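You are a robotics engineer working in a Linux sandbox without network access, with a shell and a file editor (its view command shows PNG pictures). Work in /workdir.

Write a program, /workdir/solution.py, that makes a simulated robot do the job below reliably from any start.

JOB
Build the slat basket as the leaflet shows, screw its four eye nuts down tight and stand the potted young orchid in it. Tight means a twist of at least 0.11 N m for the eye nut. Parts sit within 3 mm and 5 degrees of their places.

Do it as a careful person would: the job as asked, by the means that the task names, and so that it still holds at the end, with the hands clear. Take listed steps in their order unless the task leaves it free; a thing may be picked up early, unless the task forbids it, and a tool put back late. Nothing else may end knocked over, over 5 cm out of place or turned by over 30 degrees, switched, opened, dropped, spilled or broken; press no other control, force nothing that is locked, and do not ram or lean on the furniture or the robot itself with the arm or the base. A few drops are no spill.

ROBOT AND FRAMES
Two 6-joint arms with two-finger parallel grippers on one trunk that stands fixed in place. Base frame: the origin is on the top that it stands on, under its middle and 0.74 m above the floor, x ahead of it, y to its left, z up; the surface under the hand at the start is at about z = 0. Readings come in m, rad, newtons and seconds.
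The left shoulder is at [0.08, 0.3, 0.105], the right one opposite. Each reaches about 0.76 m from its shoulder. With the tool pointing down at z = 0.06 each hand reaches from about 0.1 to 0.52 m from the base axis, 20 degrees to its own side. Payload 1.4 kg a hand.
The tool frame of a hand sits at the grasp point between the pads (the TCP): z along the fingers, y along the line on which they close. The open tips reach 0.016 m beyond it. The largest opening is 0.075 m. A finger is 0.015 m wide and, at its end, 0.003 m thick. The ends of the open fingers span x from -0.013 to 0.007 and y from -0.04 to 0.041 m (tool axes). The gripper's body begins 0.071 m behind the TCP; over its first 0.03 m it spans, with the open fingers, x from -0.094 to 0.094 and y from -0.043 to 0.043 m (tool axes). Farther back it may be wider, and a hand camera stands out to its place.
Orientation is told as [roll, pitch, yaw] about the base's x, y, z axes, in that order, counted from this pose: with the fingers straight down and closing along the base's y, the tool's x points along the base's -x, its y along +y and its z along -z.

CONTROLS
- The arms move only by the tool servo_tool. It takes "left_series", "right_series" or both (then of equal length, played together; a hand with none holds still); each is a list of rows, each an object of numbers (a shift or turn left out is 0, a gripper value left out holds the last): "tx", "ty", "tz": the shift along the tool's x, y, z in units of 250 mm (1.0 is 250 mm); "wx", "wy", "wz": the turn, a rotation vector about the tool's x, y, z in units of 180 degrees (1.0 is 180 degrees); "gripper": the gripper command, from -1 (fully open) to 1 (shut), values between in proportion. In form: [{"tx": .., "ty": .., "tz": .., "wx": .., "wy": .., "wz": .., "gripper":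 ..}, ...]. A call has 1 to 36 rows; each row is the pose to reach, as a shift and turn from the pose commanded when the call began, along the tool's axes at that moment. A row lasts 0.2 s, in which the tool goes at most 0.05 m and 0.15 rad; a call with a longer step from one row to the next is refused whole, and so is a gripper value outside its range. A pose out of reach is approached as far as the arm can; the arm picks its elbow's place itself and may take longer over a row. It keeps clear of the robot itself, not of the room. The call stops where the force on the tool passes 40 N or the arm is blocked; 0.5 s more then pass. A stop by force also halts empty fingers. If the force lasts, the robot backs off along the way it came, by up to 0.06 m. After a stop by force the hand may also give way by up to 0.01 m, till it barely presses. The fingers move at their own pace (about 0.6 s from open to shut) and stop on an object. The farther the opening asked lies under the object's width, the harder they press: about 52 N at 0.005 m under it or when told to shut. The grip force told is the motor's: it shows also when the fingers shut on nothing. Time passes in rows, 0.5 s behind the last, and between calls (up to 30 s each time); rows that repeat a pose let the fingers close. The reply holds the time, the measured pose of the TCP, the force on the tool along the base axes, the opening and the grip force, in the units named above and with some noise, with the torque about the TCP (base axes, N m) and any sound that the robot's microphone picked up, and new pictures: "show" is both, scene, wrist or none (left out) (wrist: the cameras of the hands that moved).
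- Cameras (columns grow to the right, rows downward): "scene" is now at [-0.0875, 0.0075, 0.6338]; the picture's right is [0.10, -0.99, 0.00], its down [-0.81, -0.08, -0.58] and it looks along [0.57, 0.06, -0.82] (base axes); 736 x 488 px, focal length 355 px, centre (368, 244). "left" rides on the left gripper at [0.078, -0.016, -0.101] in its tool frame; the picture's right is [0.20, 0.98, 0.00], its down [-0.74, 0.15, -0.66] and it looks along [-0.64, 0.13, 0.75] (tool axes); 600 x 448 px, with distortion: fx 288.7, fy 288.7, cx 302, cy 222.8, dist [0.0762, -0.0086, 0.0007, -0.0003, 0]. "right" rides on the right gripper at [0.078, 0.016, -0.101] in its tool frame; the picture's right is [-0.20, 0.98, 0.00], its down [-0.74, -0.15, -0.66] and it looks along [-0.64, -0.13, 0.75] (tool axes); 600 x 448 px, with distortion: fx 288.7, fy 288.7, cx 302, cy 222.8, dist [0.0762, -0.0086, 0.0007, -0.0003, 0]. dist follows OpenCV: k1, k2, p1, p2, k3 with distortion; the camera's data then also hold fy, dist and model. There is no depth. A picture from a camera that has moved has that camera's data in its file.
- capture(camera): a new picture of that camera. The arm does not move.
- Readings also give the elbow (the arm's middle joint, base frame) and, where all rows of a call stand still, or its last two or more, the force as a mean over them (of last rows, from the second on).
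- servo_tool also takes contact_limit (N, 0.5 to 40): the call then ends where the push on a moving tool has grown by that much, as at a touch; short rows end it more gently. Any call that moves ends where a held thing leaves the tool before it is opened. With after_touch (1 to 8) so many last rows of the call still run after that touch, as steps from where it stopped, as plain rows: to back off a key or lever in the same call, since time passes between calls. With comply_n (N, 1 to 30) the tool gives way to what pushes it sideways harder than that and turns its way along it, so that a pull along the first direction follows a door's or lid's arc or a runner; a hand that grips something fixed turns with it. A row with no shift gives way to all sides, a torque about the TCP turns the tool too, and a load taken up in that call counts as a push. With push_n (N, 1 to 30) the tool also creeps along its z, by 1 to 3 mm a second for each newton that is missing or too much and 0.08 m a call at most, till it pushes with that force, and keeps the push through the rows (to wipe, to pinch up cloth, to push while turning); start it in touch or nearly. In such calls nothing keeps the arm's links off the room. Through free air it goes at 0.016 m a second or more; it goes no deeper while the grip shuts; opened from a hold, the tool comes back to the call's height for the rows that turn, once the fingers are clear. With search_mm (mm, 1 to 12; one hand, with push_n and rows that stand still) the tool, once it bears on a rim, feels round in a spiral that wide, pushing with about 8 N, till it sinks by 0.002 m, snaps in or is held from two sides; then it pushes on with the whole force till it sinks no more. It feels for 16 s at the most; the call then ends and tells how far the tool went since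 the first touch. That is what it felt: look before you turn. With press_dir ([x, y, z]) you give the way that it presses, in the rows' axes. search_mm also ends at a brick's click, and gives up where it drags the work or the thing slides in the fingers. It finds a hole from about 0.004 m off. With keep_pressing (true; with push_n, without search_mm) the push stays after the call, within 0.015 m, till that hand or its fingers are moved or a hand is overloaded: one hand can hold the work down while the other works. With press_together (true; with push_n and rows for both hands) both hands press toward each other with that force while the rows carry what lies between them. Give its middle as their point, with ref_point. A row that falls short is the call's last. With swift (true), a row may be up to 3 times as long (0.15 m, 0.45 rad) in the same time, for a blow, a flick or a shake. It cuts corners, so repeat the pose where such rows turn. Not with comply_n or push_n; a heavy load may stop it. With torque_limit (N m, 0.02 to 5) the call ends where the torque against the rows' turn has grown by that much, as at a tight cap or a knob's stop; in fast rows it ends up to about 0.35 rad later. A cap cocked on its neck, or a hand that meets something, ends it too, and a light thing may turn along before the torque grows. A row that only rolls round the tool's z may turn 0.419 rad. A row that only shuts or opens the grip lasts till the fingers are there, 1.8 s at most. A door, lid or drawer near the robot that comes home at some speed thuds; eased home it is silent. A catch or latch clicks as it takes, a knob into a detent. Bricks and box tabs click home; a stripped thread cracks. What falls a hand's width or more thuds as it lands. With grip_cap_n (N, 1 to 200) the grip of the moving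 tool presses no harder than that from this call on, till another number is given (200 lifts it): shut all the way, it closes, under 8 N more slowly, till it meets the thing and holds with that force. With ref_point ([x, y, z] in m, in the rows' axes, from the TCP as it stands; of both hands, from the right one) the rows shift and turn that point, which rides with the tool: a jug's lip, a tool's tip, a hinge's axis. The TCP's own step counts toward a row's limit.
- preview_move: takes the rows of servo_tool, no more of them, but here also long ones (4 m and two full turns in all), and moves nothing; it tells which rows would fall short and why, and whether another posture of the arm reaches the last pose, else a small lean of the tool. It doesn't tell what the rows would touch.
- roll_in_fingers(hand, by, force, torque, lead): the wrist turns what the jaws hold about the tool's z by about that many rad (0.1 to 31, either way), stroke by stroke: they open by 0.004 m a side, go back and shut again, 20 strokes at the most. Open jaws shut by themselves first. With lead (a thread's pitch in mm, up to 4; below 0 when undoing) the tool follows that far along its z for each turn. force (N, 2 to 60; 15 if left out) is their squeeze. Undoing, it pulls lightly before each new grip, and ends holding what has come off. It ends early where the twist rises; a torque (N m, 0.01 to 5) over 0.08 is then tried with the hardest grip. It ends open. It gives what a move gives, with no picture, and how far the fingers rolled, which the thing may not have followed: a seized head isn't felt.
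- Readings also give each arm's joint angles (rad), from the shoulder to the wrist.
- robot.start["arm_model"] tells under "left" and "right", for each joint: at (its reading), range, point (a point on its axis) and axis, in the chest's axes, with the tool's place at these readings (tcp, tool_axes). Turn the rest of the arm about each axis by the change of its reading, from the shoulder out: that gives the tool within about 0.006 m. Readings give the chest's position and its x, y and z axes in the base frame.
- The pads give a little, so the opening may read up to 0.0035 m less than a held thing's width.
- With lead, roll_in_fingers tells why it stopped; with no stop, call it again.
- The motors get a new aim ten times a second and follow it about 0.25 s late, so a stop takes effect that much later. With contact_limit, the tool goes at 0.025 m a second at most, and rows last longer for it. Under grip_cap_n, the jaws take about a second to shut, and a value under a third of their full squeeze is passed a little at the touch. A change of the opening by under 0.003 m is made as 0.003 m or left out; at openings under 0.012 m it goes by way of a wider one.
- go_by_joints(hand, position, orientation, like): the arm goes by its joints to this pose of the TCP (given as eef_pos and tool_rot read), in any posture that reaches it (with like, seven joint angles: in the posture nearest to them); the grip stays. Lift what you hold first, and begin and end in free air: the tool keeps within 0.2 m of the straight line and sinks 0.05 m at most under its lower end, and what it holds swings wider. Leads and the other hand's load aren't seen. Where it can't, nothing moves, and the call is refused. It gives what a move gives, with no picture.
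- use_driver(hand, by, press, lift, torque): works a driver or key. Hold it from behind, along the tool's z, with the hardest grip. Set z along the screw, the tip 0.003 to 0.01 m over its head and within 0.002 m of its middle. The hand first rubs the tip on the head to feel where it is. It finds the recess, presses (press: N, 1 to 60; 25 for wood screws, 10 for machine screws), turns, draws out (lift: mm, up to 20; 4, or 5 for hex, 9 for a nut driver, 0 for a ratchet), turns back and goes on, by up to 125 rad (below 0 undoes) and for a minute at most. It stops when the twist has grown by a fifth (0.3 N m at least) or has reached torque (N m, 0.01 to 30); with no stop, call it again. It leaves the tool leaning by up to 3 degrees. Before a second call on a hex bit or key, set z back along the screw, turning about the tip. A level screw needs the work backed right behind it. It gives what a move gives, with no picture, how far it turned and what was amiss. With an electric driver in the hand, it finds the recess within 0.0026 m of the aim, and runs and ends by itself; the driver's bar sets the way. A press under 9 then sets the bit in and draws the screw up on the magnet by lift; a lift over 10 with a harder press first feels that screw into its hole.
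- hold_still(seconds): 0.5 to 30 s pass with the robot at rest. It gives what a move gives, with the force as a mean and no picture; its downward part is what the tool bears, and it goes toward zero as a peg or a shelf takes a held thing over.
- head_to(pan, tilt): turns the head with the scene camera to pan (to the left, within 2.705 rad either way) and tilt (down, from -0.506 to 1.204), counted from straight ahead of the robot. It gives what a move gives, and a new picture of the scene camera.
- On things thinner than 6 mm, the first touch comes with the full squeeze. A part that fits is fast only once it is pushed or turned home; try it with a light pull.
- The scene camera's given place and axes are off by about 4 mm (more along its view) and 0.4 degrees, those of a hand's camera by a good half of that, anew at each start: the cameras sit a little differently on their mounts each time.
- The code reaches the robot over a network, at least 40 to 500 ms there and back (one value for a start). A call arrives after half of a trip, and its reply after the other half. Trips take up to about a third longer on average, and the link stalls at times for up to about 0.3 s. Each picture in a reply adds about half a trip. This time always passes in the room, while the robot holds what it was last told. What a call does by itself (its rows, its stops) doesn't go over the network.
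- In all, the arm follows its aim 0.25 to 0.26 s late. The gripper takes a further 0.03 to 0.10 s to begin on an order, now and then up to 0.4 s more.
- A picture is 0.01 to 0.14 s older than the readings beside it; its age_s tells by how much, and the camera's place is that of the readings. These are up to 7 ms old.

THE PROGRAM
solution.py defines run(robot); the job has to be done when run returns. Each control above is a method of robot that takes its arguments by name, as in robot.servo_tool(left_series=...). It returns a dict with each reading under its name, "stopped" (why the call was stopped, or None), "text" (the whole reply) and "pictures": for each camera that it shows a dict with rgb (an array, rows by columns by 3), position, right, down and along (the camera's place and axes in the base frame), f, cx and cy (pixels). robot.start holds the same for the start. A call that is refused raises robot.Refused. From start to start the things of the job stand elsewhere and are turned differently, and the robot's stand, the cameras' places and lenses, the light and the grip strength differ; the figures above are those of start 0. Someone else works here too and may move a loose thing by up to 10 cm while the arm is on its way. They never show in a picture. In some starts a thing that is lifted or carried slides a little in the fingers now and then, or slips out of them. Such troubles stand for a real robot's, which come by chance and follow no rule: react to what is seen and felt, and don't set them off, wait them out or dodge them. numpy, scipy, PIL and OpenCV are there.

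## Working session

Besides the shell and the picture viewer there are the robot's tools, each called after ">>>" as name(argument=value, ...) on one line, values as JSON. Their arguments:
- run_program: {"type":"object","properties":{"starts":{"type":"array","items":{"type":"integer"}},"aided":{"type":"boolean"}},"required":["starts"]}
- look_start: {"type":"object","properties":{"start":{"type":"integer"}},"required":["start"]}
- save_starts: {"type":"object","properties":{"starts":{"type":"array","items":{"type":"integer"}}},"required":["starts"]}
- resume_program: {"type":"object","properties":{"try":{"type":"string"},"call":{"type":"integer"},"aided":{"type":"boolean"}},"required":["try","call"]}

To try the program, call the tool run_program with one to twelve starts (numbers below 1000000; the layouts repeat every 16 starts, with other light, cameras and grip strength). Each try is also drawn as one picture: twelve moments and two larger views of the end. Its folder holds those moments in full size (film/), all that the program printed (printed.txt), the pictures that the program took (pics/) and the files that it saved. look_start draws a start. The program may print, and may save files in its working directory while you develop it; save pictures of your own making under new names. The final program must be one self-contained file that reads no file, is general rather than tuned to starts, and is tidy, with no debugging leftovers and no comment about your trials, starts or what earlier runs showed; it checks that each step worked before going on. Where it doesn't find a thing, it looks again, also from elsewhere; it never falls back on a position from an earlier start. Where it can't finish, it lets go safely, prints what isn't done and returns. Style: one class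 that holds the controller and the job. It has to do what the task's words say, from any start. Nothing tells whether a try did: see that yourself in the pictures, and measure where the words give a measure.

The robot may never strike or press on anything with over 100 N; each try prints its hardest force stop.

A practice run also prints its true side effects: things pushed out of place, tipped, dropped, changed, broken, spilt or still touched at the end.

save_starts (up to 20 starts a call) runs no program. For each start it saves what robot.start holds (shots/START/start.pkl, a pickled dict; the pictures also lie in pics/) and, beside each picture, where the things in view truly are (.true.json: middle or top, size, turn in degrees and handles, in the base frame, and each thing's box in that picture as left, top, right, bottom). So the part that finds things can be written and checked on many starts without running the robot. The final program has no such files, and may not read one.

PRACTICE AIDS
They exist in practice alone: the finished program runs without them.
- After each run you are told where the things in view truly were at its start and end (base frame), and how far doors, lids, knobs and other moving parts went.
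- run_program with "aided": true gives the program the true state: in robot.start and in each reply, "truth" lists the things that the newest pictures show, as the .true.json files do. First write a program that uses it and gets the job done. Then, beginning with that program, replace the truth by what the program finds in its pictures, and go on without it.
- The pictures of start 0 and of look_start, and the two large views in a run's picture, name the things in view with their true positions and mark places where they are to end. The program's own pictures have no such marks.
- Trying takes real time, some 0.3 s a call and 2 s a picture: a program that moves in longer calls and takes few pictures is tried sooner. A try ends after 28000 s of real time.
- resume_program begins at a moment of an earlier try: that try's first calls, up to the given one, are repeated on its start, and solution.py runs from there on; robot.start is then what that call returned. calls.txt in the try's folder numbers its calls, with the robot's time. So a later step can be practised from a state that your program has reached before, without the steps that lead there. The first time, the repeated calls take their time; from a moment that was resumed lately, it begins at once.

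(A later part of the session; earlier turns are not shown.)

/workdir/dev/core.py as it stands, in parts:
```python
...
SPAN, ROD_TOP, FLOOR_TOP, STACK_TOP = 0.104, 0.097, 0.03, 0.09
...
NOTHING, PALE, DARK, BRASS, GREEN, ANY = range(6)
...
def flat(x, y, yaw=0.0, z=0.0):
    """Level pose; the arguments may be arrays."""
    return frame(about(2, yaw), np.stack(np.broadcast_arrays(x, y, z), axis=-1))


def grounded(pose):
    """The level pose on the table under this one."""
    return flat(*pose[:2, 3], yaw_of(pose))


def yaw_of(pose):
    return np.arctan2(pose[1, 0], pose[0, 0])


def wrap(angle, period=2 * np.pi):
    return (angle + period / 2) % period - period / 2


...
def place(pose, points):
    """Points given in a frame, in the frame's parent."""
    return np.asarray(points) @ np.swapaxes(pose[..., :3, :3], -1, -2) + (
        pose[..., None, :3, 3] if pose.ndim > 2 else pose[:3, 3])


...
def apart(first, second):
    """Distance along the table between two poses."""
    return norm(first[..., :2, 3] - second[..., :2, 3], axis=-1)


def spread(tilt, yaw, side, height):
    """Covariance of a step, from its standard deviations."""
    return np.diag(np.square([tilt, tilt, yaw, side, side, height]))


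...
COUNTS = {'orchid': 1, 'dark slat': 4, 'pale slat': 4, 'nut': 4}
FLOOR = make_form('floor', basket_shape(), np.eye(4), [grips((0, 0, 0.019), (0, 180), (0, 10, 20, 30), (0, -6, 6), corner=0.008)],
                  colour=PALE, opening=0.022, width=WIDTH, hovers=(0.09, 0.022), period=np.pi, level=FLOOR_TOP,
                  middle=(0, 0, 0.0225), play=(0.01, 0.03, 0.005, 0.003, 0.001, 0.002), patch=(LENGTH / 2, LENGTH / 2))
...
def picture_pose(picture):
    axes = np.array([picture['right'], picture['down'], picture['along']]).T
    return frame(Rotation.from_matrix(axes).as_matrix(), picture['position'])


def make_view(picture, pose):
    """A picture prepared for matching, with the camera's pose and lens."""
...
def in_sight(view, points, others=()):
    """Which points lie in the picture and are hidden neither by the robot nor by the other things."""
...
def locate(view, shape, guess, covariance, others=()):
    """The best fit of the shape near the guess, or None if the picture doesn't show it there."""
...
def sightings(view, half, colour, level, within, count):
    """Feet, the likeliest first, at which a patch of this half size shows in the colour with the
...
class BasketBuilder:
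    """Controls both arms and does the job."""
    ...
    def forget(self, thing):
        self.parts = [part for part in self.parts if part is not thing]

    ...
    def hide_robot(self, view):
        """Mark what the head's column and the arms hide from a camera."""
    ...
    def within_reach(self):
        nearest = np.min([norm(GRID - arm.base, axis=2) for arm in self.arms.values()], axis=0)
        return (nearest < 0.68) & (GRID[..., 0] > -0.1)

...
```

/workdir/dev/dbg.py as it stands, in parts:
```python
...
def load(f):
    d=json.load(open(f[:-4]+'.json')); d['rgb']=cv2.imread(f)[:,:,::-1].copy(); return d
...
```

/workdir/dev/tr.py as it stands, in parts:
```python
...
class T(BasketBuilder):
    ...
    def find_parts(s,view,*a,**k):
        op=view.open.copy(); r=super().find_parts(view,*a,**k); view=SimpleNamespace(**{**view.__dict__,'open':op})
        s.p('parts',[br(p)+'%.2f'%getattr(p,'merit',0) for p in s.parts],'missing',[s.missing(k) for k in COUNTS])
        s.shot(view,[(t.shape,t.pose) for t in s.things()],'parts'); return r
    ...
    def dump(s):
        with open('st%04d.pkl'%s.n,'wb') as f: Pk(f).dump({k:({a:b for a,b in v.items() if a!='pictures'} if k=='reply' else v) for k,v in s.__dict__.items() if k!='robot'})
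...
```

View /workdir/tmp/o.png

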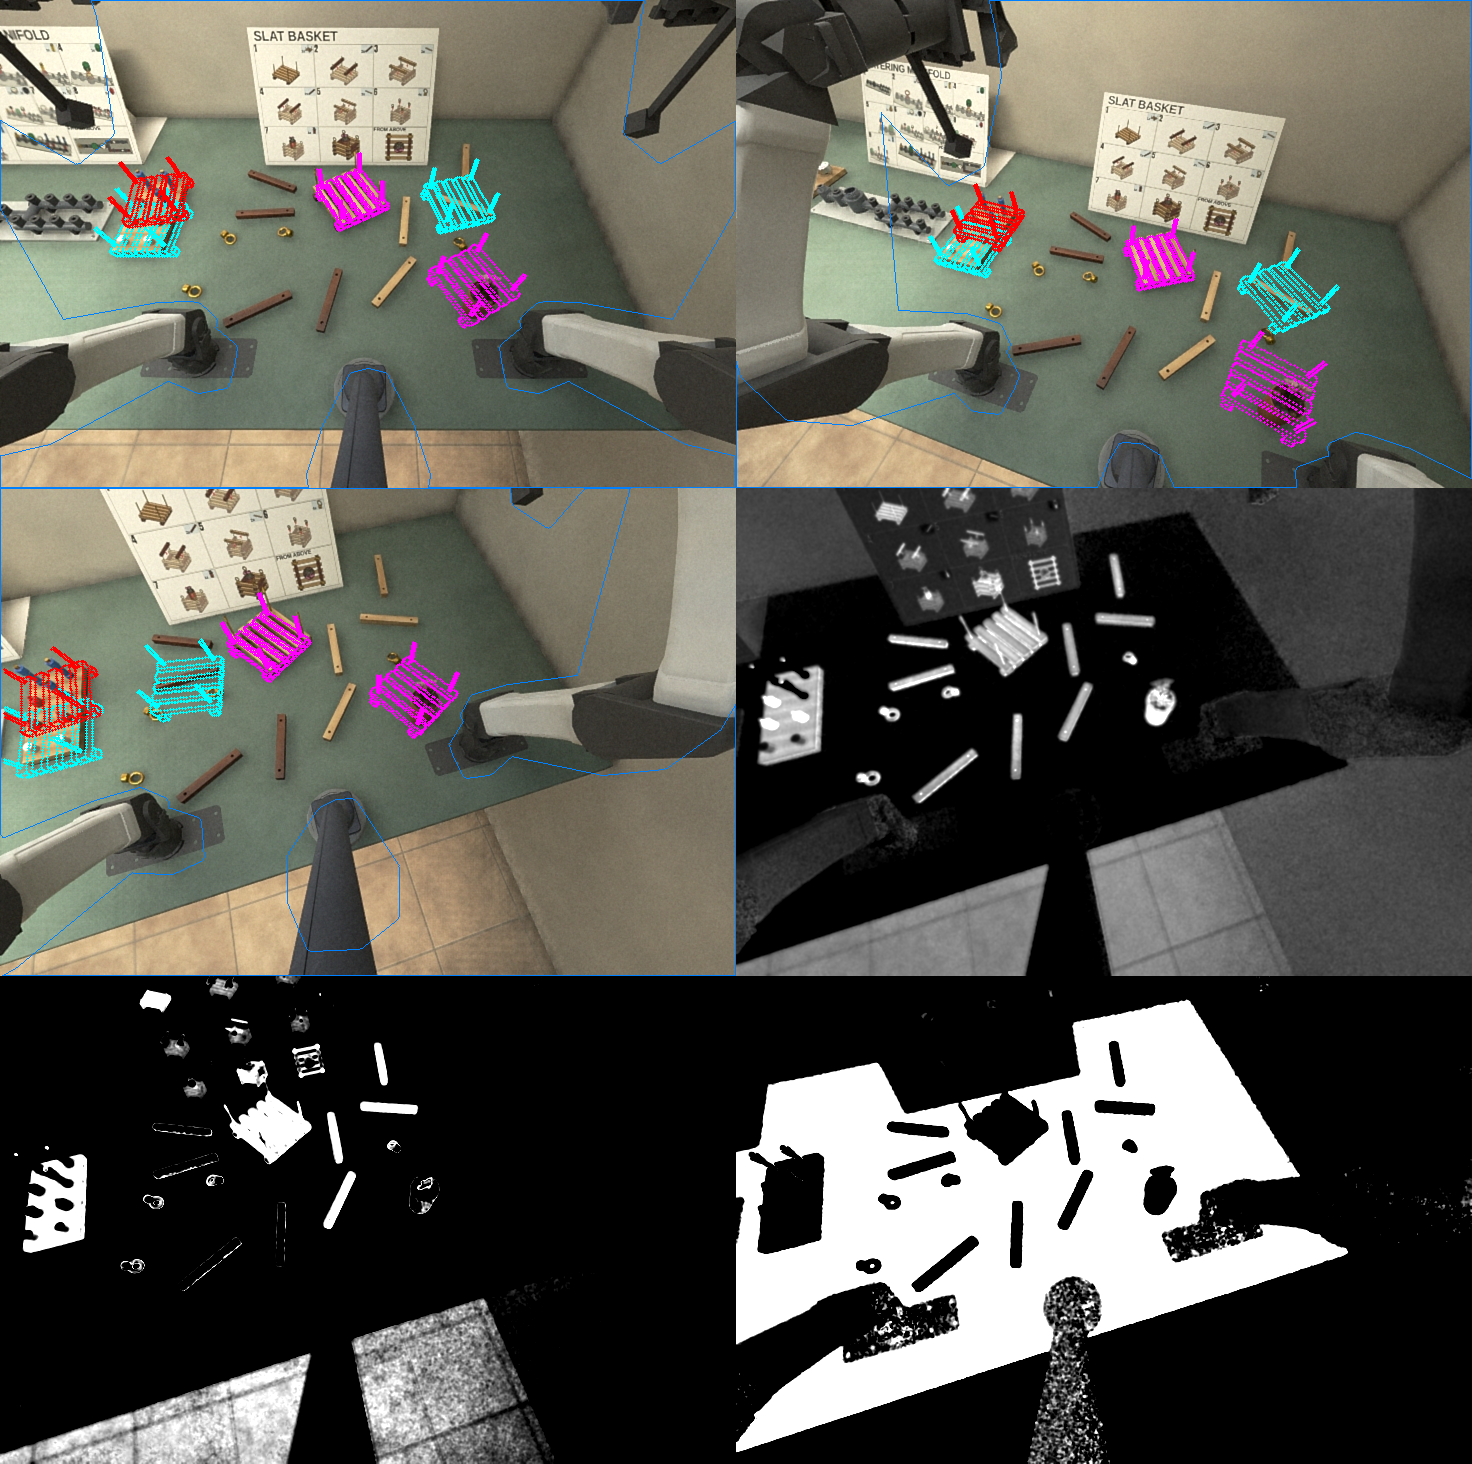

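```bash
cd /workdir; cat tmp/det.py | head -50; ls shots | wc -l
```

```text
import sys; sys.path.insert(0,'/workdir/dev')
from exp import *
import glob
class Fake:
    def __init__(s,d,n):
        s.start=pickle.load(open('/workdir/shots/%d/start.pkl'%n,'rb')); s.log=readlog(d+'/log.pkl')
def truth(n):
    out={}
    for k in range(n%16,56,16):
        for c in('scene','left','right'):
            for t in json.load(open('/workdir/shots/%d/pics/000_%s.true.json'%(k,c)))['things']: out[(t['name'],round(t['centre'][0],2),round(t['centre'][1],2))]=t
    return list(out.values())
def setup(n):
    d=glob.glob('/workdir/runs/02[567]_start%d'%n)[0]; r=Fake(d,n); s=BasketBuilder(r); s.reply=r.log[2][3]
    p=s.reply['pictures']['scene']; v=make_view(p,picture_pose(p)); s.hide_robot(v)
    T=truth(n); T+=[t for t in s.reply['truth'] if not any(u['name']==t['name'] and norm(np.subtract(u['centre'],t['centre']))<0.005 for u in T)]
    return s,v,T
if __name__=='__main__':
  ims=[]
  for n in map(int,sys.argv[1:]):
    s,v,T=setup(n); t0=time.time(); doubt=spread(0.007,0.007,0.004,0.004); op=v.open.copy()
    s.basket.pose=s.find_basket(v,doubt); t1=time.time(); s.find_parts(v,doubt); t2=time.time()
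    s.fixtures=fixtures(v)
    line=[]
    for th in [s.basket]+s.parts:
        key={'floor':'floor','nut':'eye nut'}.get(th.form.kind,th.form.kind); c=place(th.pose,[0,0,0.0183 if 'nut' in key else 0])
        t=min([t for t in T if key in t['name']],key=lambda t:norm(c[:2]-t['centre'][:2])); e=norm(c[:2]-t['centre'][:2])*1000
        dy=np.degrees(wrap(yaw_of(th.pose)-np.radians(t['yaw']),th.form.period)) if th.form.period else 0
        odd=key!='floor' and FORMS[th.form.kind].index(th.form)!=(1 if 'nut' in key else 0) if key not in('floor',) and len(FORMS[th.form.kind])>1 and 0 else (key!='floor' and th.form is not FORMS[th.form.kind][1 if 'nut' in key else 0])
        line.append('%s%s %.0f/%.0f/%.2f'%('!' if e>15 or abs(dy)>12 or odd else '',key[0] if key!='eye nut' else 'n',e,dy,getattr(th,'merit',0)))
    print(n,'t %.1f %.1f'%(t1-t0,t2-t1),'missing',[s.missing(k) for k in COUNTS],' | '.join(line))
    v.open=op; ims.append(draw(v,s.others(),scale=1))
    ims.append(cv2.resize(cv2.applyColorMap((np.clip(s.fixtures/0.2,0,1)*255).astype(np.uint8)[::-1,::-1],cv2.COLORMAP_JET),(736,488)))
  grid(ims[:8],2)
56
```

>>> save_starts(starts=[56,57,58,59,60,61,62,63,64,65,66,67,68,69,70,71,72,73,74,75])

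```text
shots/56: start.pkl, pics/000_scene.true.json, pics/000_right.true.json, pics/000_left.true.json
shots/57: start.pkl, pics/000_scene.true.json, pics/000_right.true.json, pics/000_left.true.json
shots/58: start.pkl, pics/000_scene.true.json, pics/000_right.true.json, pics/000_left.true.json
shots/59: start.pkl, pics/000_scene.true.json, pics/000_right.true.json, pics/000_left.true.json
shots/60: start.pkl, pics/000_scene.true.json, pics/000_right.true.json, pics/000_left.true.json
shots/61: start.pkl, pics/000_scene.true.json, pics/000_right.true.json, pics/000_left.true.json
shots/62: start.pkl, pics/000_scene.true.json, pics/000_right.true.json, pics/000_left.true.json
shots/63: start.pkl, pics/000_scene.true.json, pics/000_right.true.json, pics/000_left.true.json
shots/64: start.pkl, pics/000_scene.true.json, pics/000_right.true.json, pics/000_left.true.json
shots/65: start.pkl, pics/000_scene.true.json, pics/000_right.true.json, pics/000_left.true.json
shots/66: start.pkl, pics/000_scene.true.json, pics/000_right.true.json, pics/000_left.true.json
shots/67: start.pkl, pics/000_scene.true.json, pics/000_right.true.json, pics/000_left.true.json
shots/68: start.pkl, pics/000_scene.true.json, pics/000_right.true.json, pics/000_left.true.json
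shots/69: start.pkl, pics/000_scene.true.json, pics/000_right.true.json, pics/000_left.true.json
shots/70: start.pkl, pics/000_scene.true.json, pics/000_right.true.json, pics/000_left.true.json
shots/71: start.pkl, pics/000_scene.true.json, pics/000_right.true.json, pics/000_left.true.json
shots/72: start.pkl, pics/000_scene.true.json, pics/000_right.true.json, pics/000_left.true.json
shots/73: start.pkl, pics/000_scene.true.json, pics/000_right.true.json, pics/000_left.true.json
shots/74: start.pkl, pics/000_scene.true.json, pics/000_right.true.json, pics/000_left.true.json
shots/75: start.pkl, pics/000_scene.true.json, pics/000_right.true.json, pics/000_left.true.json
```

>>> save_starts(starts=[76,77,78,79,80,81,82,83,84,85,86,87,88,89,90,91,92,93,94,95])

```text
shots/76: start.pkl, pics/000_scene.true.json, pics/000_right.true.json, pics/000_left.true.json
shots/77: start.pkl, pics/000_scene.true.json, pics/000_right.true.json, pics/000_left.true.json
shots/78: start.pkl, pics/000_scene.true.json, pics/000_right.true.json, pics/000_left.true.json
shots/79: start.pkl, pics/000_scene.true.json, pics/000_right.true.json, pics/000_left.true.json
shots/80: start.pkl, pics/000_scene.true.json, pics/000_right.true.json, pics/000_left.true.json
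shots/81: start.pkl, pics/000_scene.true.json, pics/000_right.true.json, pics/000_left.true.json
shots/82: start.pkl, pics/000_scene.true.json, pics/000_right.true.json, pics/000_left.true.json
shots/83: start.pkl, pics/000_scene.true.json, pics/000_right.true.json, pics/000_left.true.json
shots/84: start.pkl, pics/000_scene.true.json, pics/000_right.true.json, pics/000_left.true.json
shots/85: start.pkl, pics/000_scene.true.json, pics/000_right.true.json, pics/000_left.true.json
shots/86: start.pkl, pics/000_scene.true.json, pics/000_right.true.json, pics/000_left.true.json
shots/87: start.pkl, pics/000_scene.true.json, pics/000_right.true.json, pics/000_left.true.json
shots/88: start.pkl, pics/000_scene.true.json, pics/000_right.true.json, pics/000_left.true.json
shots/89: start.pkl, pics/000_scene.true.json, pics/000_right.true.json, pics/000_left.true.json
shots/90: start.pkl, pics/000_scene.true.json, pics/000_right.true.json, pics/000_left.true.json
shots/91: start.pkl, pics/000_scene.true.json, pics/000_right.true.json, pics/000_left.true.json
shots/92: start.pkl, pics/000_scene.true.json, pics/000_right.true.json, pics/000_left.true.json
shots/93: start.pkl, pics/000_scene.true.json, pics/000_right.true.json, pics/000_left.true.json
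shots/94: start.pkl, pics/000_scene.true.json, pics/000_right.true.json, pics/000_left.true.json
shots/95: start.pkl, pics/000_scene.true.json, pics/000_right.true.json, pics/000_left.true.json
```

```bash
cd /workdir/dev; cat > ../tmp/bench.py <<'E'
import sys; sys.path.insert(0,'/workdir/dev')
from tr import *
from multiprocessing import Pool
def truth(n):
    out={}
    for k in range(n%16,96,16):
        for c in('scene','left','right'):
            for t in json.load(open('/workdir/shots/%d/pics/000_%s.true.json'%(k,c)))['things']: out[(t['name'],round(t['centre'][0],2),round(t['centre'][1],2))]=t
    return list(out.values())
def one(n):
    r=SimpleNamespace(start=pickle.load(open('/workdir/shots/%d/start.pkl'%n,'rb'))); s=BasketBuilder(r)
    p=r.start['pictures']['scene']; v=make_view(p,picture_pose(p)); s.hide_robot(v); T=truth(n); res=[]
    fl=[t for t in T if 'floor' in t['name']][0]; true=flat(*fl['centre'][:2],np.radians(fl['yaw']))
    for f in sightings(v,FLOOR.patch,ANY,FLOOR_TOP,s.within_reach(),5):
        for q in range(2):
            fit=locate(v,FLOOR.shape,f@flat(0,0,q*np.pi/2),spread(0.01,0.08,0.008,0.001))
            if fit:
                near=apart(fit.pose,true)<0.025; ok=near and abs(wrap(yaw_of(fit.pose)-yaw_of(true),np.pi))<0.1
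                res.append(('floor','ok' if ok else 'turned' if near else 'false',fit.edges,fit.colour))
                if ok: s.basket.pose=grounded(fit.pose)
    if s.basket.pose is None: s.basket.pose=true; res.append(('floor','miss',0,0))
    op=v.open.copy(); core.FOUND=1.0; s.find_parts(v); v.open=op
    for t in T:
        kind=next((k for k in COUNTS if k in t['name']),None)
        if not kind: continue
        P=[p for p in s.parts if p.form.kind==kind and norm(place(p.pose,[0,0,0.0183*(kind=='nut')])[:2]-t['centre'][:2])<0.022]
        if P: res.append((kind,'ok',P[0].merit,0)); s.forget(P[0])
        else:
            pts=place(flat(*t['centre'][:2],np.radians(t['yaw']),t['centre'][2]),np.array(list(itertools.product((-.5,0,.5),repeat=3)))*t['size'])
            if in_sight(v,pts,[(FLOOR.shape,true)]).mean()>0.9: res.append((kind,'miss',*t['centre'][:2]))
    res+=[(p.form.kind,'false',p.merit,0) for p in s.parts]
    return [(n,*x) for x in res]
if __name__=='__main__':
    R=sum(Pool(2).map(one,range(int(sys.argv[1]),int(sys.argv[2]))),[]); pickle.dump(R,open('/workdir/tmp/bench.pkl','wb'))
    for kind in ['floor',*COUNTS]:
        for st in('ok','turned','false','miss'):
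            X=sorted((round(r[3]+r[4],2),r[0]) for r in R if r[1]==kind and r[2]==st)
            if X: print(kind,st,len(X),[(r[0],r[3],r[4]) for r in R if r[1]==kind and r[2]==st][:12] if st=='miss' else ' '.join('%.2f#%d'%x for x in (X[:10] if st=='ok' else X[::-1][:10])),'median %.2f'%X[len(X)//2][0])
E
(time python3 ../tmp/bench.py 0 96) > ../tmp/bench.txt 2>&1 &
cd ..; W=190 tmp/lg 034_start31 60 78; W=190 tmp/lg 034_start31 168 182 all
```

```text
  60  179.4   sight floor n398 e0.89 c0.92 s2.6(208.0,30.9,0.3 y75 t3) moved [-6.5  1.5  0.3] TRUE d(-4.0,-2.1) z49.0 yaw-105 tilt0
  61  184.4   sight floor n514 e0.88 c0.85 s0.8(219.9,33.4,1.3 y75 t0) moved [-0.7  4.6  1.3] TRUE d(7.9,0.4) z49.0 yaw-105 tilt0
  62  188.3   sight floor n525 e0.87 c0.82 s0.3(220.1,29.9,0.3 y74 t0) moved [ 1.2 -1.4  0.3] TRUE d(8.1,-3.1) z49.0 yaw-105 tilt0
  63  191.7   sight floor n492 e0.85 c0.86 s1.1(217.5,30.2,-0.7 y75 t0) moved [-1.7 -1.1 -0.7] TRUE d(5.5,-2.8) z49.0 yaw-105 tilt0
  64  195.4   sight floor n418 e0.86 c0.92 s0.2(217.7,30.7,0.3 y75 t0) moved [-1.8 -0.3  0.3] TRUE d(5.7,-2.3) z49.0 yaw-105 tilt0
  64  195.4  > choose_grip [pale slat(360.0,-387.6,7.5 y124 t0) pale slat(495.5,-81.5,7.5 y78 t0) pale slat(439.4,-307.4,7.5 y87 t0) pale slat(513.1,-286.9,7.5 y90 t0)]
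  64  195.4  < choose_grip [right pale slat(439.4,-307.4,7.5 y87 t0) 10] cpu 0.1
  64  195.4  > take right pale slat(439.4,-307.4,7.5 y87 t0) 10
  65  199.3   sight pale slat n61 e0.89 c0.90 s2.7(433.8,-309.3,6.0 y87 t0) moved [-5.6 -1.9 -1.5] TRUE d(-0.2,-4.3) z8.0 yaw-93 tilt0
  65  199.3   holes 0.8764896
  65  199.3   > grasp right pale slat(433.8,-309.3,6.0 y87 t0) 10
  66  202.0    > lower right (433.5,-314.9,19.2 y-93 t20) 0 0.1200 8
  67  203.2    < lower 0.0014 cpu 0.0
  69  205.9   sight_load True [ 0.  -0.2 -0. ] [ 0.9  1.2 -0.1]
  69  205.9  < take True cpu 2.0
  69  205.9  > choose_way right pale slat
  69  205.9  < choose_way [[1 1] (0.0,52.0,52.5 y0 t0)] cpu 0.0
  69  205.9  > thread_slat right [1 1] (0.0,52.0,52.5 y0 t0)
  69  205.9   > onto_rods right (0.0,52.0,7.5 y0 t0) [-0.052   0.     -0.0075  0.052   0.     -0.0075] 0.0930 8
  70  208.3    !! Setback the pale slat is not in the fingers
  71  209.8 > survey
  73  214.4  > find_basket view
  73  214.4  < find_basket (216.1,33.1,0.0 y75 t0) cpu 0.2
  73  214.4  parts ['orchid(267.0,-244.2,0.0 y-0 t0)1.84', 'dark slat(256.9,152.6,7.5 y140 t0)1.85', 'dark slat(533.2,268.6,7.5 y74 t0)1.73', 'pale slat(360.0,-387.6,7.5 y124 t0)1.96', 'pale
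  73  214.4 > add pale slat
  73  214.4  > choose_grip [pale slat(360.0,-387.6,7.5 y124 t0) pale slat(495.5,-81.5,7.5 y78 t0) pale slat(513.1,-286.9,7.5 y90 t0) pale slat(443.3,-308.1,7.5 y81 t0)]
  73  214.4  < choose_grip [right pale slat(443.3,-308.1,7.5 y81 t0) 10] cpu 0.1
  73  214.4  > take right pale slat(443.3,-308.1,7.5 y81 t0) 10
  74  221.7   sight pale slat n61 e0.92 c0.85 s2.7(437.5,-310.0,6.0 y81 t0) moved [-5.8 -1.8 -1.5] TRUE d(0.5,-5.0) z8.0 yaw-99 tilt0
  74  221.7   holes 0.862296
  74  221.7   > grasp right pale slat(437.5,-310.0,6.0 y81 t0) 10
  75  224.5    > lower right (436.6,-315.5,19.2 y-99 t20) 0 0.1200 8
  76  225.8    < lower 0.0003 cpu 0.0
  78  228.5   sight_load True [ 0.  -0.1 -0.2] [0.9 1.2 0.7]
  78  228.5  < take True cpu 1.9
  78  228.5  > choose_way right pale slat
  78  228.5  < choose_way [[1 1] (0.0,52.0,52.5 y0 t0)] cpu 0.0
  78  228.5  > thread_slat right [1 1] (0.0,52.0,52.5 y0 t0)
  78  228.5   > onto_rods right (0.0,52.0,7.5 y0 t0) [-0.052   0.     -0.0075  0.052   0.     -0.0075] 0.0930 8
 168  395.9   . R 3  (264.9,13.5,97.7 y-105 t20) F [0.3, 0.9, 0.1] Tz 0.0 w 0.03 
 168  395.9 > add nut
 168  395.9  > choose_grip [nut~(359.3,-172.2,10.1 y20 t77) nut~(132.6,-55.5,10.1 y60 t77) nut~(106.4,158.1,10.1 y-160 t77) nut~(221.6,-144.5,10.1 y-160 t77)]
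 168  395.9  < choose_grip [right nut~(359.3,-172.2,10.1 y20 t77) 1] cpu 0.1
 168  395.9  > take right nut~(359.3,-172.2,10.1 y20 t77) 1
 169  402.0   . R 26  (367.2,-194.9,50.7 y110 t33) F [0.0, 0.4, -0.3] Tz 0.02 w 0.0449 
 169  402.0   sight nut n118 e0.89 c0.96 s4.6(352.1,-173.9,7.6 y22 t77) moved [-7.2 -1.7 -2.6] TRUE d(-1.2,-4.4) z6.0 yaw22 tilt103
 169  402.0   > grasp right nut~(352.1,-173.9,7.6 y22 t77) 1
 170  404.7    . R 3  (362.6,-195.4,30.3 y112 t33) F [-2.2, 0.4, 0.0] Tz -0.01 w 0.0449 
 171  405.6    . R 1  (361.5,-197.9,29.3 y112 t33) F [-0.7, 0.8, -0.6] Tz -0.03 w 0.0449 
 171  405.6    > lower right (361.7,-197.4,16.4 y112 t33) 0.0030 0.0500 3
 172  407.9     . R 8 {'contact_limit': 3} (361.0,-196.9,16.8 y112 t33) F [0.3, -1.0, 0.0] Tz 0.0 w 0.0449 ["stopped in row 8 (right hand): the force on the tool changed by as much as was as
 172  407.9    < lower 0.0004 cpu 0.0
 173  409.4    . R 3 {'grip_cap_n': 200} (360.8,-197.6,16.7 y112 t33) F [1.5, 0.5, -0.1] Tz -0.01 w 0.0251 
 174  410.6   . R 3  (362.6,-198.0,46.0 y112 t32) F [-0.5, -0.7, -0.8] Tz -0.02 w 0.0251 
 174  410.6   sight_load True [-0.6 -0.3  1.7] [-0.1  2.  -0. ]
 174  410.6  < take True cpu 2.3
 174  410.6  > choose_way right nut
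 174  410.6  > put_down right
 174  410.6   > choose_spot right
 174  410.6   < choose_spot [nut (433.8,-284.6,0.0 y36 t0) (433.8,-284.6,2.5 y36 t17)] cpu 0.2
 174  410.6   > lay right (433.8,-284.6,2.5 y36 t17)
 175  415.9    . R 18  (427.6,-278.4,59.4 y129 t52) F [0.0, 0.4, -0.4] Tz 0.02 w 0.0251 
 175  415.9    sight_load True [ 0.3  0.  -0. ] [ 0.3  0.  -0.4]
 176  418.2    . R 3  (427.9,-280.7,38.7 y129 t53) F [0.7, 0.2, -0.4] Tz -0.01 w 0.0046 ['stopped in row 3 (right hand): the held thing left the tool; the commanded pose is now the measured 
 176  418.2    !! Setback the nut is not in the fingers
 177  419.6 . R 3  (427.8,-280.2,38.8 y129 t53) F [0.2, 0.3, -0.2] Tz 0.01 w 0.0215 
 177  419.6 > survey
 178  422.8   . R 12  (307.6,-301.8,494.8 y177 t86) F [-0.3, 0.4, 0.1] Tz -0.05 w 0.0215 
 179  423.9  > find_basket view
 179  423.9  < find_basket (216.7,34.2,0.0 y75 t0) cpu 0.5
 179  423.9  parts ['orchid(267.0,-244.2,0.0 y-0 t0)1.84', 'nut~(132.6,-55.5,10.1 y60 t77)1.94', 'nut~(106.4,158.1,10.1 y-160 t77)1.94', 'nut~(221.6,-144.5,10.1 y-160 t77)1.92', 'nut(431.8,-
 179  423.9 > add nut
 179  423.9  > choose_grip [nut~(132.6,-55.5,10.1 y60 t77) nut~(106.4,158.1,10.1 y-160 t77) nut~(221.6,-144.5,10.1 y-160 t77) nut(431.8,-279.1,0.0 y130 t0)]
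 179  423.9  < choose_grip [right nut(431.8,-279.1,0.0 y130 t0) 1] cpu 0.2
 179  423.9  > take right nut(431.8,-279.1,0.0 y130 t0) 1
 180  431.5   . R 15  (431.1,-279.6,64.2 y130 t0) F [-0.1, 0.4, 0.5] Tz 0.03 w 0.0294 
 180  431.5   sight nut n97 e0.82 c0.94 s1.9(424.6,-281.9,-0.8 y128 t0) moved [-7.2 -2.7 -0.8] TRUE d(-0.3,-5.8) z18.0 yaw-51 tilt0
 180  431.5   > grasp right nut(424.6,-281.9,-0.8 y128 t0) 1
 181  433.9    . R 3  (423.8,-282.1,40.1 y128 t0) F [0.1, 0.1, 0.5] Tz -0.03 w 0.0294 
 181  433.9    > lower right (424.7,-281.8,28.8 y128 t0) 0 0.1200 8
 182  435.1     . R 3 {'contact_limit': 8} (425.0,-281.7,30.5 y128 t0) F [0.0, 0.3, -0.3] Tz 0.0 w 0.0294 
 182  435.1    < lower 0.0018 cpu 0.0
```

```bash
cd /workdir; W=170 tmp/lg 034_start31 243 262 all | grep -v -e '> ' -e '< ' ; echo; W=250 tmp/lg 034_start31 345 364 | cut -c1-250; echo; W=200 tmp/lg 034_start31 446 452
```

```text
 243  602.2   . R 6 {'swift': True} (155.5,-8.5,121.3 y-31 t1) F [-4.3, -0.1, 26.3] Tz 0.2 w 0.0046 
 244  604.1   . R 6 {'swift': True} (155.7,-9.2,121.5 y-37 t1) F [-4.9, 1.6, 28.8] Tz 0.22 w 0.0046 
 245  605.3   . R 2 {'swift': True} (156.2,-11.5,124.2 y-38 t1) F [-0.9, -1.0, 0.2] Tz 0.08 w 0.0376 
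 246  609.4   . R 16  (155.7,-70.4,42.2 y-31 t47) F [-0.1, 0.5, 0.8] Tz -0.01 w 0.0446 
 246  609.4   sight nut n118 e0.72 c0.68 s1.2(127.4,-59.4,11.0 y62 t77) moved [-5.1 -3.9  0.9] TRUE d(0.2,-4.7) z6.0 yaw63 tilt103
 247  612.4    . R 2  (153.7,-72.5,32.0 y-28 t47) F [-0.3, 0.4, 0.3] Tz -0.03 w 0.0446 
 248  614.7     . R 8 {'contact_limit': 3} (152.4,-74.4,16.7 y-28 t47) F [0.5, 1.0, 0.3] Tz -0.02 w 0.0446 
 249  616.1    . R 3 {'grip_cap_n': 200} (152.6,-75.0,16.2 y-28 t47) F [1.7, 0.2, 1.7] Tz -0.02 w 0.0251 
 250  617.7   . R 3  (153.6,-74.0,48.2 y-28 t47) F [0.7, -1.2, -1.0] Tz 0.02 w 0.0 ['stopped in row 3 (right hand): the held thing left the tool; the commanded pose is no
 250  617.7   !! Setback the nut is not in the fingers
 251  619.2 . R 3  (153.7,-74.1,48.1 y-28 t47) F [0.0, 0.1, -0.1] Tz 0.02 w 0.0221 
 252  624.7   . R 24  (307.9,-300.8,494.7 y-179 t85) F [-0.2, -0.3, 0.4] Tz -0.04 w 0.0221 
 253  625.9  parts ['orchid(267.0,-244.2,0.0 y-0 t0)1.84', 'nut~(106.4,158.1,10.1 y-160 t77)1.94', 'nut~(221.6,-144.5,10.1 y-160 t77)1.92', 'nut~(135.5,-54.7,10.1 y-140 t
 254  634.3   . L 18  (216.9,-125.0,50.9 y110 t15) F [0.8, -1.4, 0.7] Tz -0.01 w 0.0449 
 254  634.3   sight nut n117 e0.67 c0.98 s5.9(220.6,-149.1,13.0 y-156 t77) moved [-1.  -4.6  2.9] TRUE d(2.2,-5.9) z6.0 yaw-156 tilt103
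 255  637.4    . L 3  (213.6,-129.0,35.6 y114 t15) F [0.0, -0.3, 0.7] Tz 0.0 w 0.0449 
 256  638.2    . L 1  (210.9,-127.3,32.6 y114 t15) F [0.5, -0.9, 0.0] Tz 0.0 w 0.0449 
 257  640.6     . L 7 {'contact_limit': 3} (210.4,-128.0,21.6 y114 t15) F [1.0, -0.6, 0.5] Tz -0.01 w 0.0449 ["stopped in row 7 (left hand): the force on the tool changed
 258  642.1    . L 3 {'grip_cap_n': 200} (210.9,-128.0,21.5 y114 t15) F [0.2, 0.3, 0.4] Tz -0.02 w 0.0251 
 259  643.4   . L 3  (212.0,-127.8,49.4 y114 t15) F [0.7, 0.7, -1.4] Tz -0.01 w 0.0251 
 259  643.4   sight_load True [-0.2  0.6 -0.2] [ 0.9 -0.4 -1.2]
 260  646.8    . L 8  (372.7,-35.2,49.0 y96 t16) F [0.5, -0.6, 0.8] Tz 0.02 w 0.0 ['stopped in row 8 (left hand): the held thing left the tool; the commanded pose is now 
 260  646.8    !! Setback the nut is not in the fingers
 261  648.4 . L 3  (373.0,-34.8,48.8 y96 t16) F [-0.2, -0.3, -0.1] Tz -0.04 w 0.0221 
 262  652.0   . L 14  (316.9,299.1,493.0 y178 t85) F [0.0, 1.0, 1.2] Tz -0.02 w 0.0221 

 353  882.1 > add nut
 353  882.1  > choose_grip [nut~(106.4,158.1,10.1 y-160 t77) nut~(135.5,-54.7,10.1 y-140 t77)]
 353  882.1   !! Setback there is no way to grip the nut
 353  882.1 > survey
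 355  888.1  > find_basket view
 355  888.1  < find_basket (217.9,32.6,0.0 y72 t0) cpu 0.7
 355  888.1  parts ['orchid(267.0,-244.2,0.0 y-0 t0)1.84', 'nut~(106.4,158.1,10.1 y-160 t77)1.94', 'nut~(135.5,-54.7,10.1 y-140 t77)1.92'] missing [0, 0, 0, 0]
 355  888.1 > add nut
 355  888.1  > choose_grip [nut~(106.4,158.1,10.1 y-160 t77) nut~(135.5,-54.7,10.1 y-140 t77)]
 355  888.1  < choose_grip [right nut~(135.5,-54.7,10.1 y-140 t77) 4] cpu 0.1
 355  888.1  > take right nut~(135.5,-54.7,10.1 y-140 t77) 4
 356  896.6   sight nut n114 e0.53 c0.93 s1.7(133.9,-57.3,8.5 y-140 t77) moved [-1.7 -2.7 -1.6] TRUE d(3.3,-2.7) z6.0 yaw44 tilt103
 356  896.6   > grasp right nut~(133.9,-57.3,8.5 y-140 t77) 4
 358  900.4    > lower right (119.4,-43.1,16.9 y130 t21) 0.0030 0.0500 3
 360  903.3    < lower 0.0042 cpu 0.0
 360  903.3    !! Setback the fingers met something at the nut
 360  903.3 > survey
 362  909.9  > find_basket view
 362  909.9  < find_basket (219.6,41.3,0.0 y68 t0) cpu 0.6
 362  909.9  parts ['orchid(267.0,-244.2,0.0 y-0 t0)1.84', 'nut~(106.4,158.1,10.1 y-160 t77)1.94', 'nut~(133.9,-57.3,8.5 y-140 t77)1.92'] missing [0, 0, 0, 0]
 362  909.9 > add nut
 362  909.9  > choose_grip [nut~(106.4,158.1,10.1 y-160 t77) nut~(133.9,-57.3,8.5 y-140 t77)]
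 362  909.9  < choose_grip [right nut~(133.9,-57.3,8.5 y-140 t77) 2] cpu 0.1
 362  909.9  > take right nut~(133.9,-57.3,8.5 y-140 t77) 2
 363  918.2   sight nut n114 e0.65 c0.97 s0.7(133.8,-57.3,8.1 y-135 t77) moved [-0.  -0.  -0.4] TRUE d(2.3,-3.6) z6.0 yaw44 tilt103
 363  918.2   > grasp right nut~(133.8,-57.3,8.1 y-135 t77) 2

 448 1133.8 > add nut
 448 1133.8  > choose_grip [nut~(106.4,158.1,10.1 y-160 t77)]
 448 1133.8   !! Setback there is no way to grip the nut
 448 1133.8 > survey
 450 1138.5  > find_basket view
 450 1138.5  < find_basket (220.6,42.4,0.0 y68 t0) cpu 0.5
 450 1138.5  parts ['orchid(267.0,-244.2,0.0 y-0 t0)1.84', 'nut~(106.4,158.1,10.1 y-160 t77)1.94'] missing [0, 0, 0, 0]
 450 1138.5 > add nut
 450 1138.5  > choose_grip [nut~(106.4,158.1,10.1 y-160 t77)]
 450 1138.5   !! Setback there is no way to grip the nut
 450 1138.5 > survey
 451 1141.8  > find_basket view
 451 1141.8  < find_basket (220.6,42.3,0.0 y68 t0) cpu 0.6
 451 1141.8  parts ['orchid(267.0,-244.2,0.0 y-0 t0)1.84', 'nut~(106.4,158.1,10.1 y-160 t77)1.94'] missing [0, 0, 0, 0]
 451 1141.8 > add nut
 451 1141.8  > choose_grip [nut~(106.4,158.1,10.1 y-160 t77)]
 451 1141.8   !! Setback there is no way to grip the nut
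 451 1141.8 > survey
 452 1146.3  > find_basket view
 452 1146.3  < find_basket (220.6,42.4,0.0 y68 t0) cpu 0.4
 452 1146.3  parts ['orchid(267.0,-244.2,0.0 y-0 t0)1.84', 'nut~(106.4,158.1,10.1 y-160 t77)1.94'] missing [0, 0, 0, 0]
 452 1146.3 > add nut
 452 1146.3  > choose_grip [nut~(106.4,158.1,10.1 y-160 t77)]
 452 1146.3   !! Setback there is no way to grip the nut
 452 1146.3 > survey
```

```bash
cd /workdir; for r in 28 30 31; do echo == $r; tmp/scr.sh 034_start$r | tail -0; grep -n "stopped" runs/034_start$r/out.txt | grep -v -e "changed by as much" -e "torque" | cut -c1-330; done; cat tmp/scr.sh
```

```text
== 28
== 30
38:  10   61.1    !! Setback the arm was stopped on its way
39:Setback: the arm was stopped on its way.
452: 140  398.1   . R 3  (339.1,-256.3,53.3 y102 t10) F [0.9, -0.2, -0.6] Tz 0.02 w 0.0 ['stopped in row 3 (right hand): the held thing left the tool; the commanded pose is now the measured one']
== 31
227:  70  208.3    . R 16  (426.0,-264.1,156.2 y-93 t19) F [-1.2, -0.5, -0.2] Tz 0.0 w 0.0 ['heard: thud', 'stopped in row 5 (right hand): the held thing left the tool; the commanded pose is now the measured one']
566: 176  418.2    . R 3  (427.9,-280.7,38.7 y129 t53) F [0.7, 0.2, -0.4] Tz -0.01 w 0.0046 ['stopped in row 3 (right hand): the held thing left the tool; the commanded pose is now the measured one']
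687: 239  595.3   . R 4 {'swift': True} (156.5,-6.4,127.2 y-13 t2) F [-1.8, -0.4, 16.3] Tz -0.03 w 0.0046 ['stopped in row 4 (right hand): the force on the tool passed its limit at 42 N (the readings are from after the stop); the commanded pose is now the measured one']
707: 250  617.7   . R 3  (153.6,-74.0,48.2 y-28 t47) F [0.7, -1.2, -1.0] Tz 0.02 w 0.0 ['stopped in row 3 (right hand): the held thing left the tool; the commanded pose is now the measured one']
741: 260  646.8    . L 8  (372.7,-35.2,49.0 y96 t16) F [0.5, -0.6, 0.8] Tz 0.02 w 0.0 ['stopped in row 8 (left hand): the held thing left the tool; the commanded pose is now the measured one']
#!/bin/bash
# lines of screw steps
f=$(ls -d /workdir/runs/$1*)/out.txt
awk '/> screw/{on=1} on&&/> (add|survey|put_down|inspect)/{on=0} on' $f | sed -e "s/'push_n'/P/; s/'torque_limit'/TL/; s/{'swift': True}/SW/; s/stopped in row/st/" | cut -c1-${W:-150}
```

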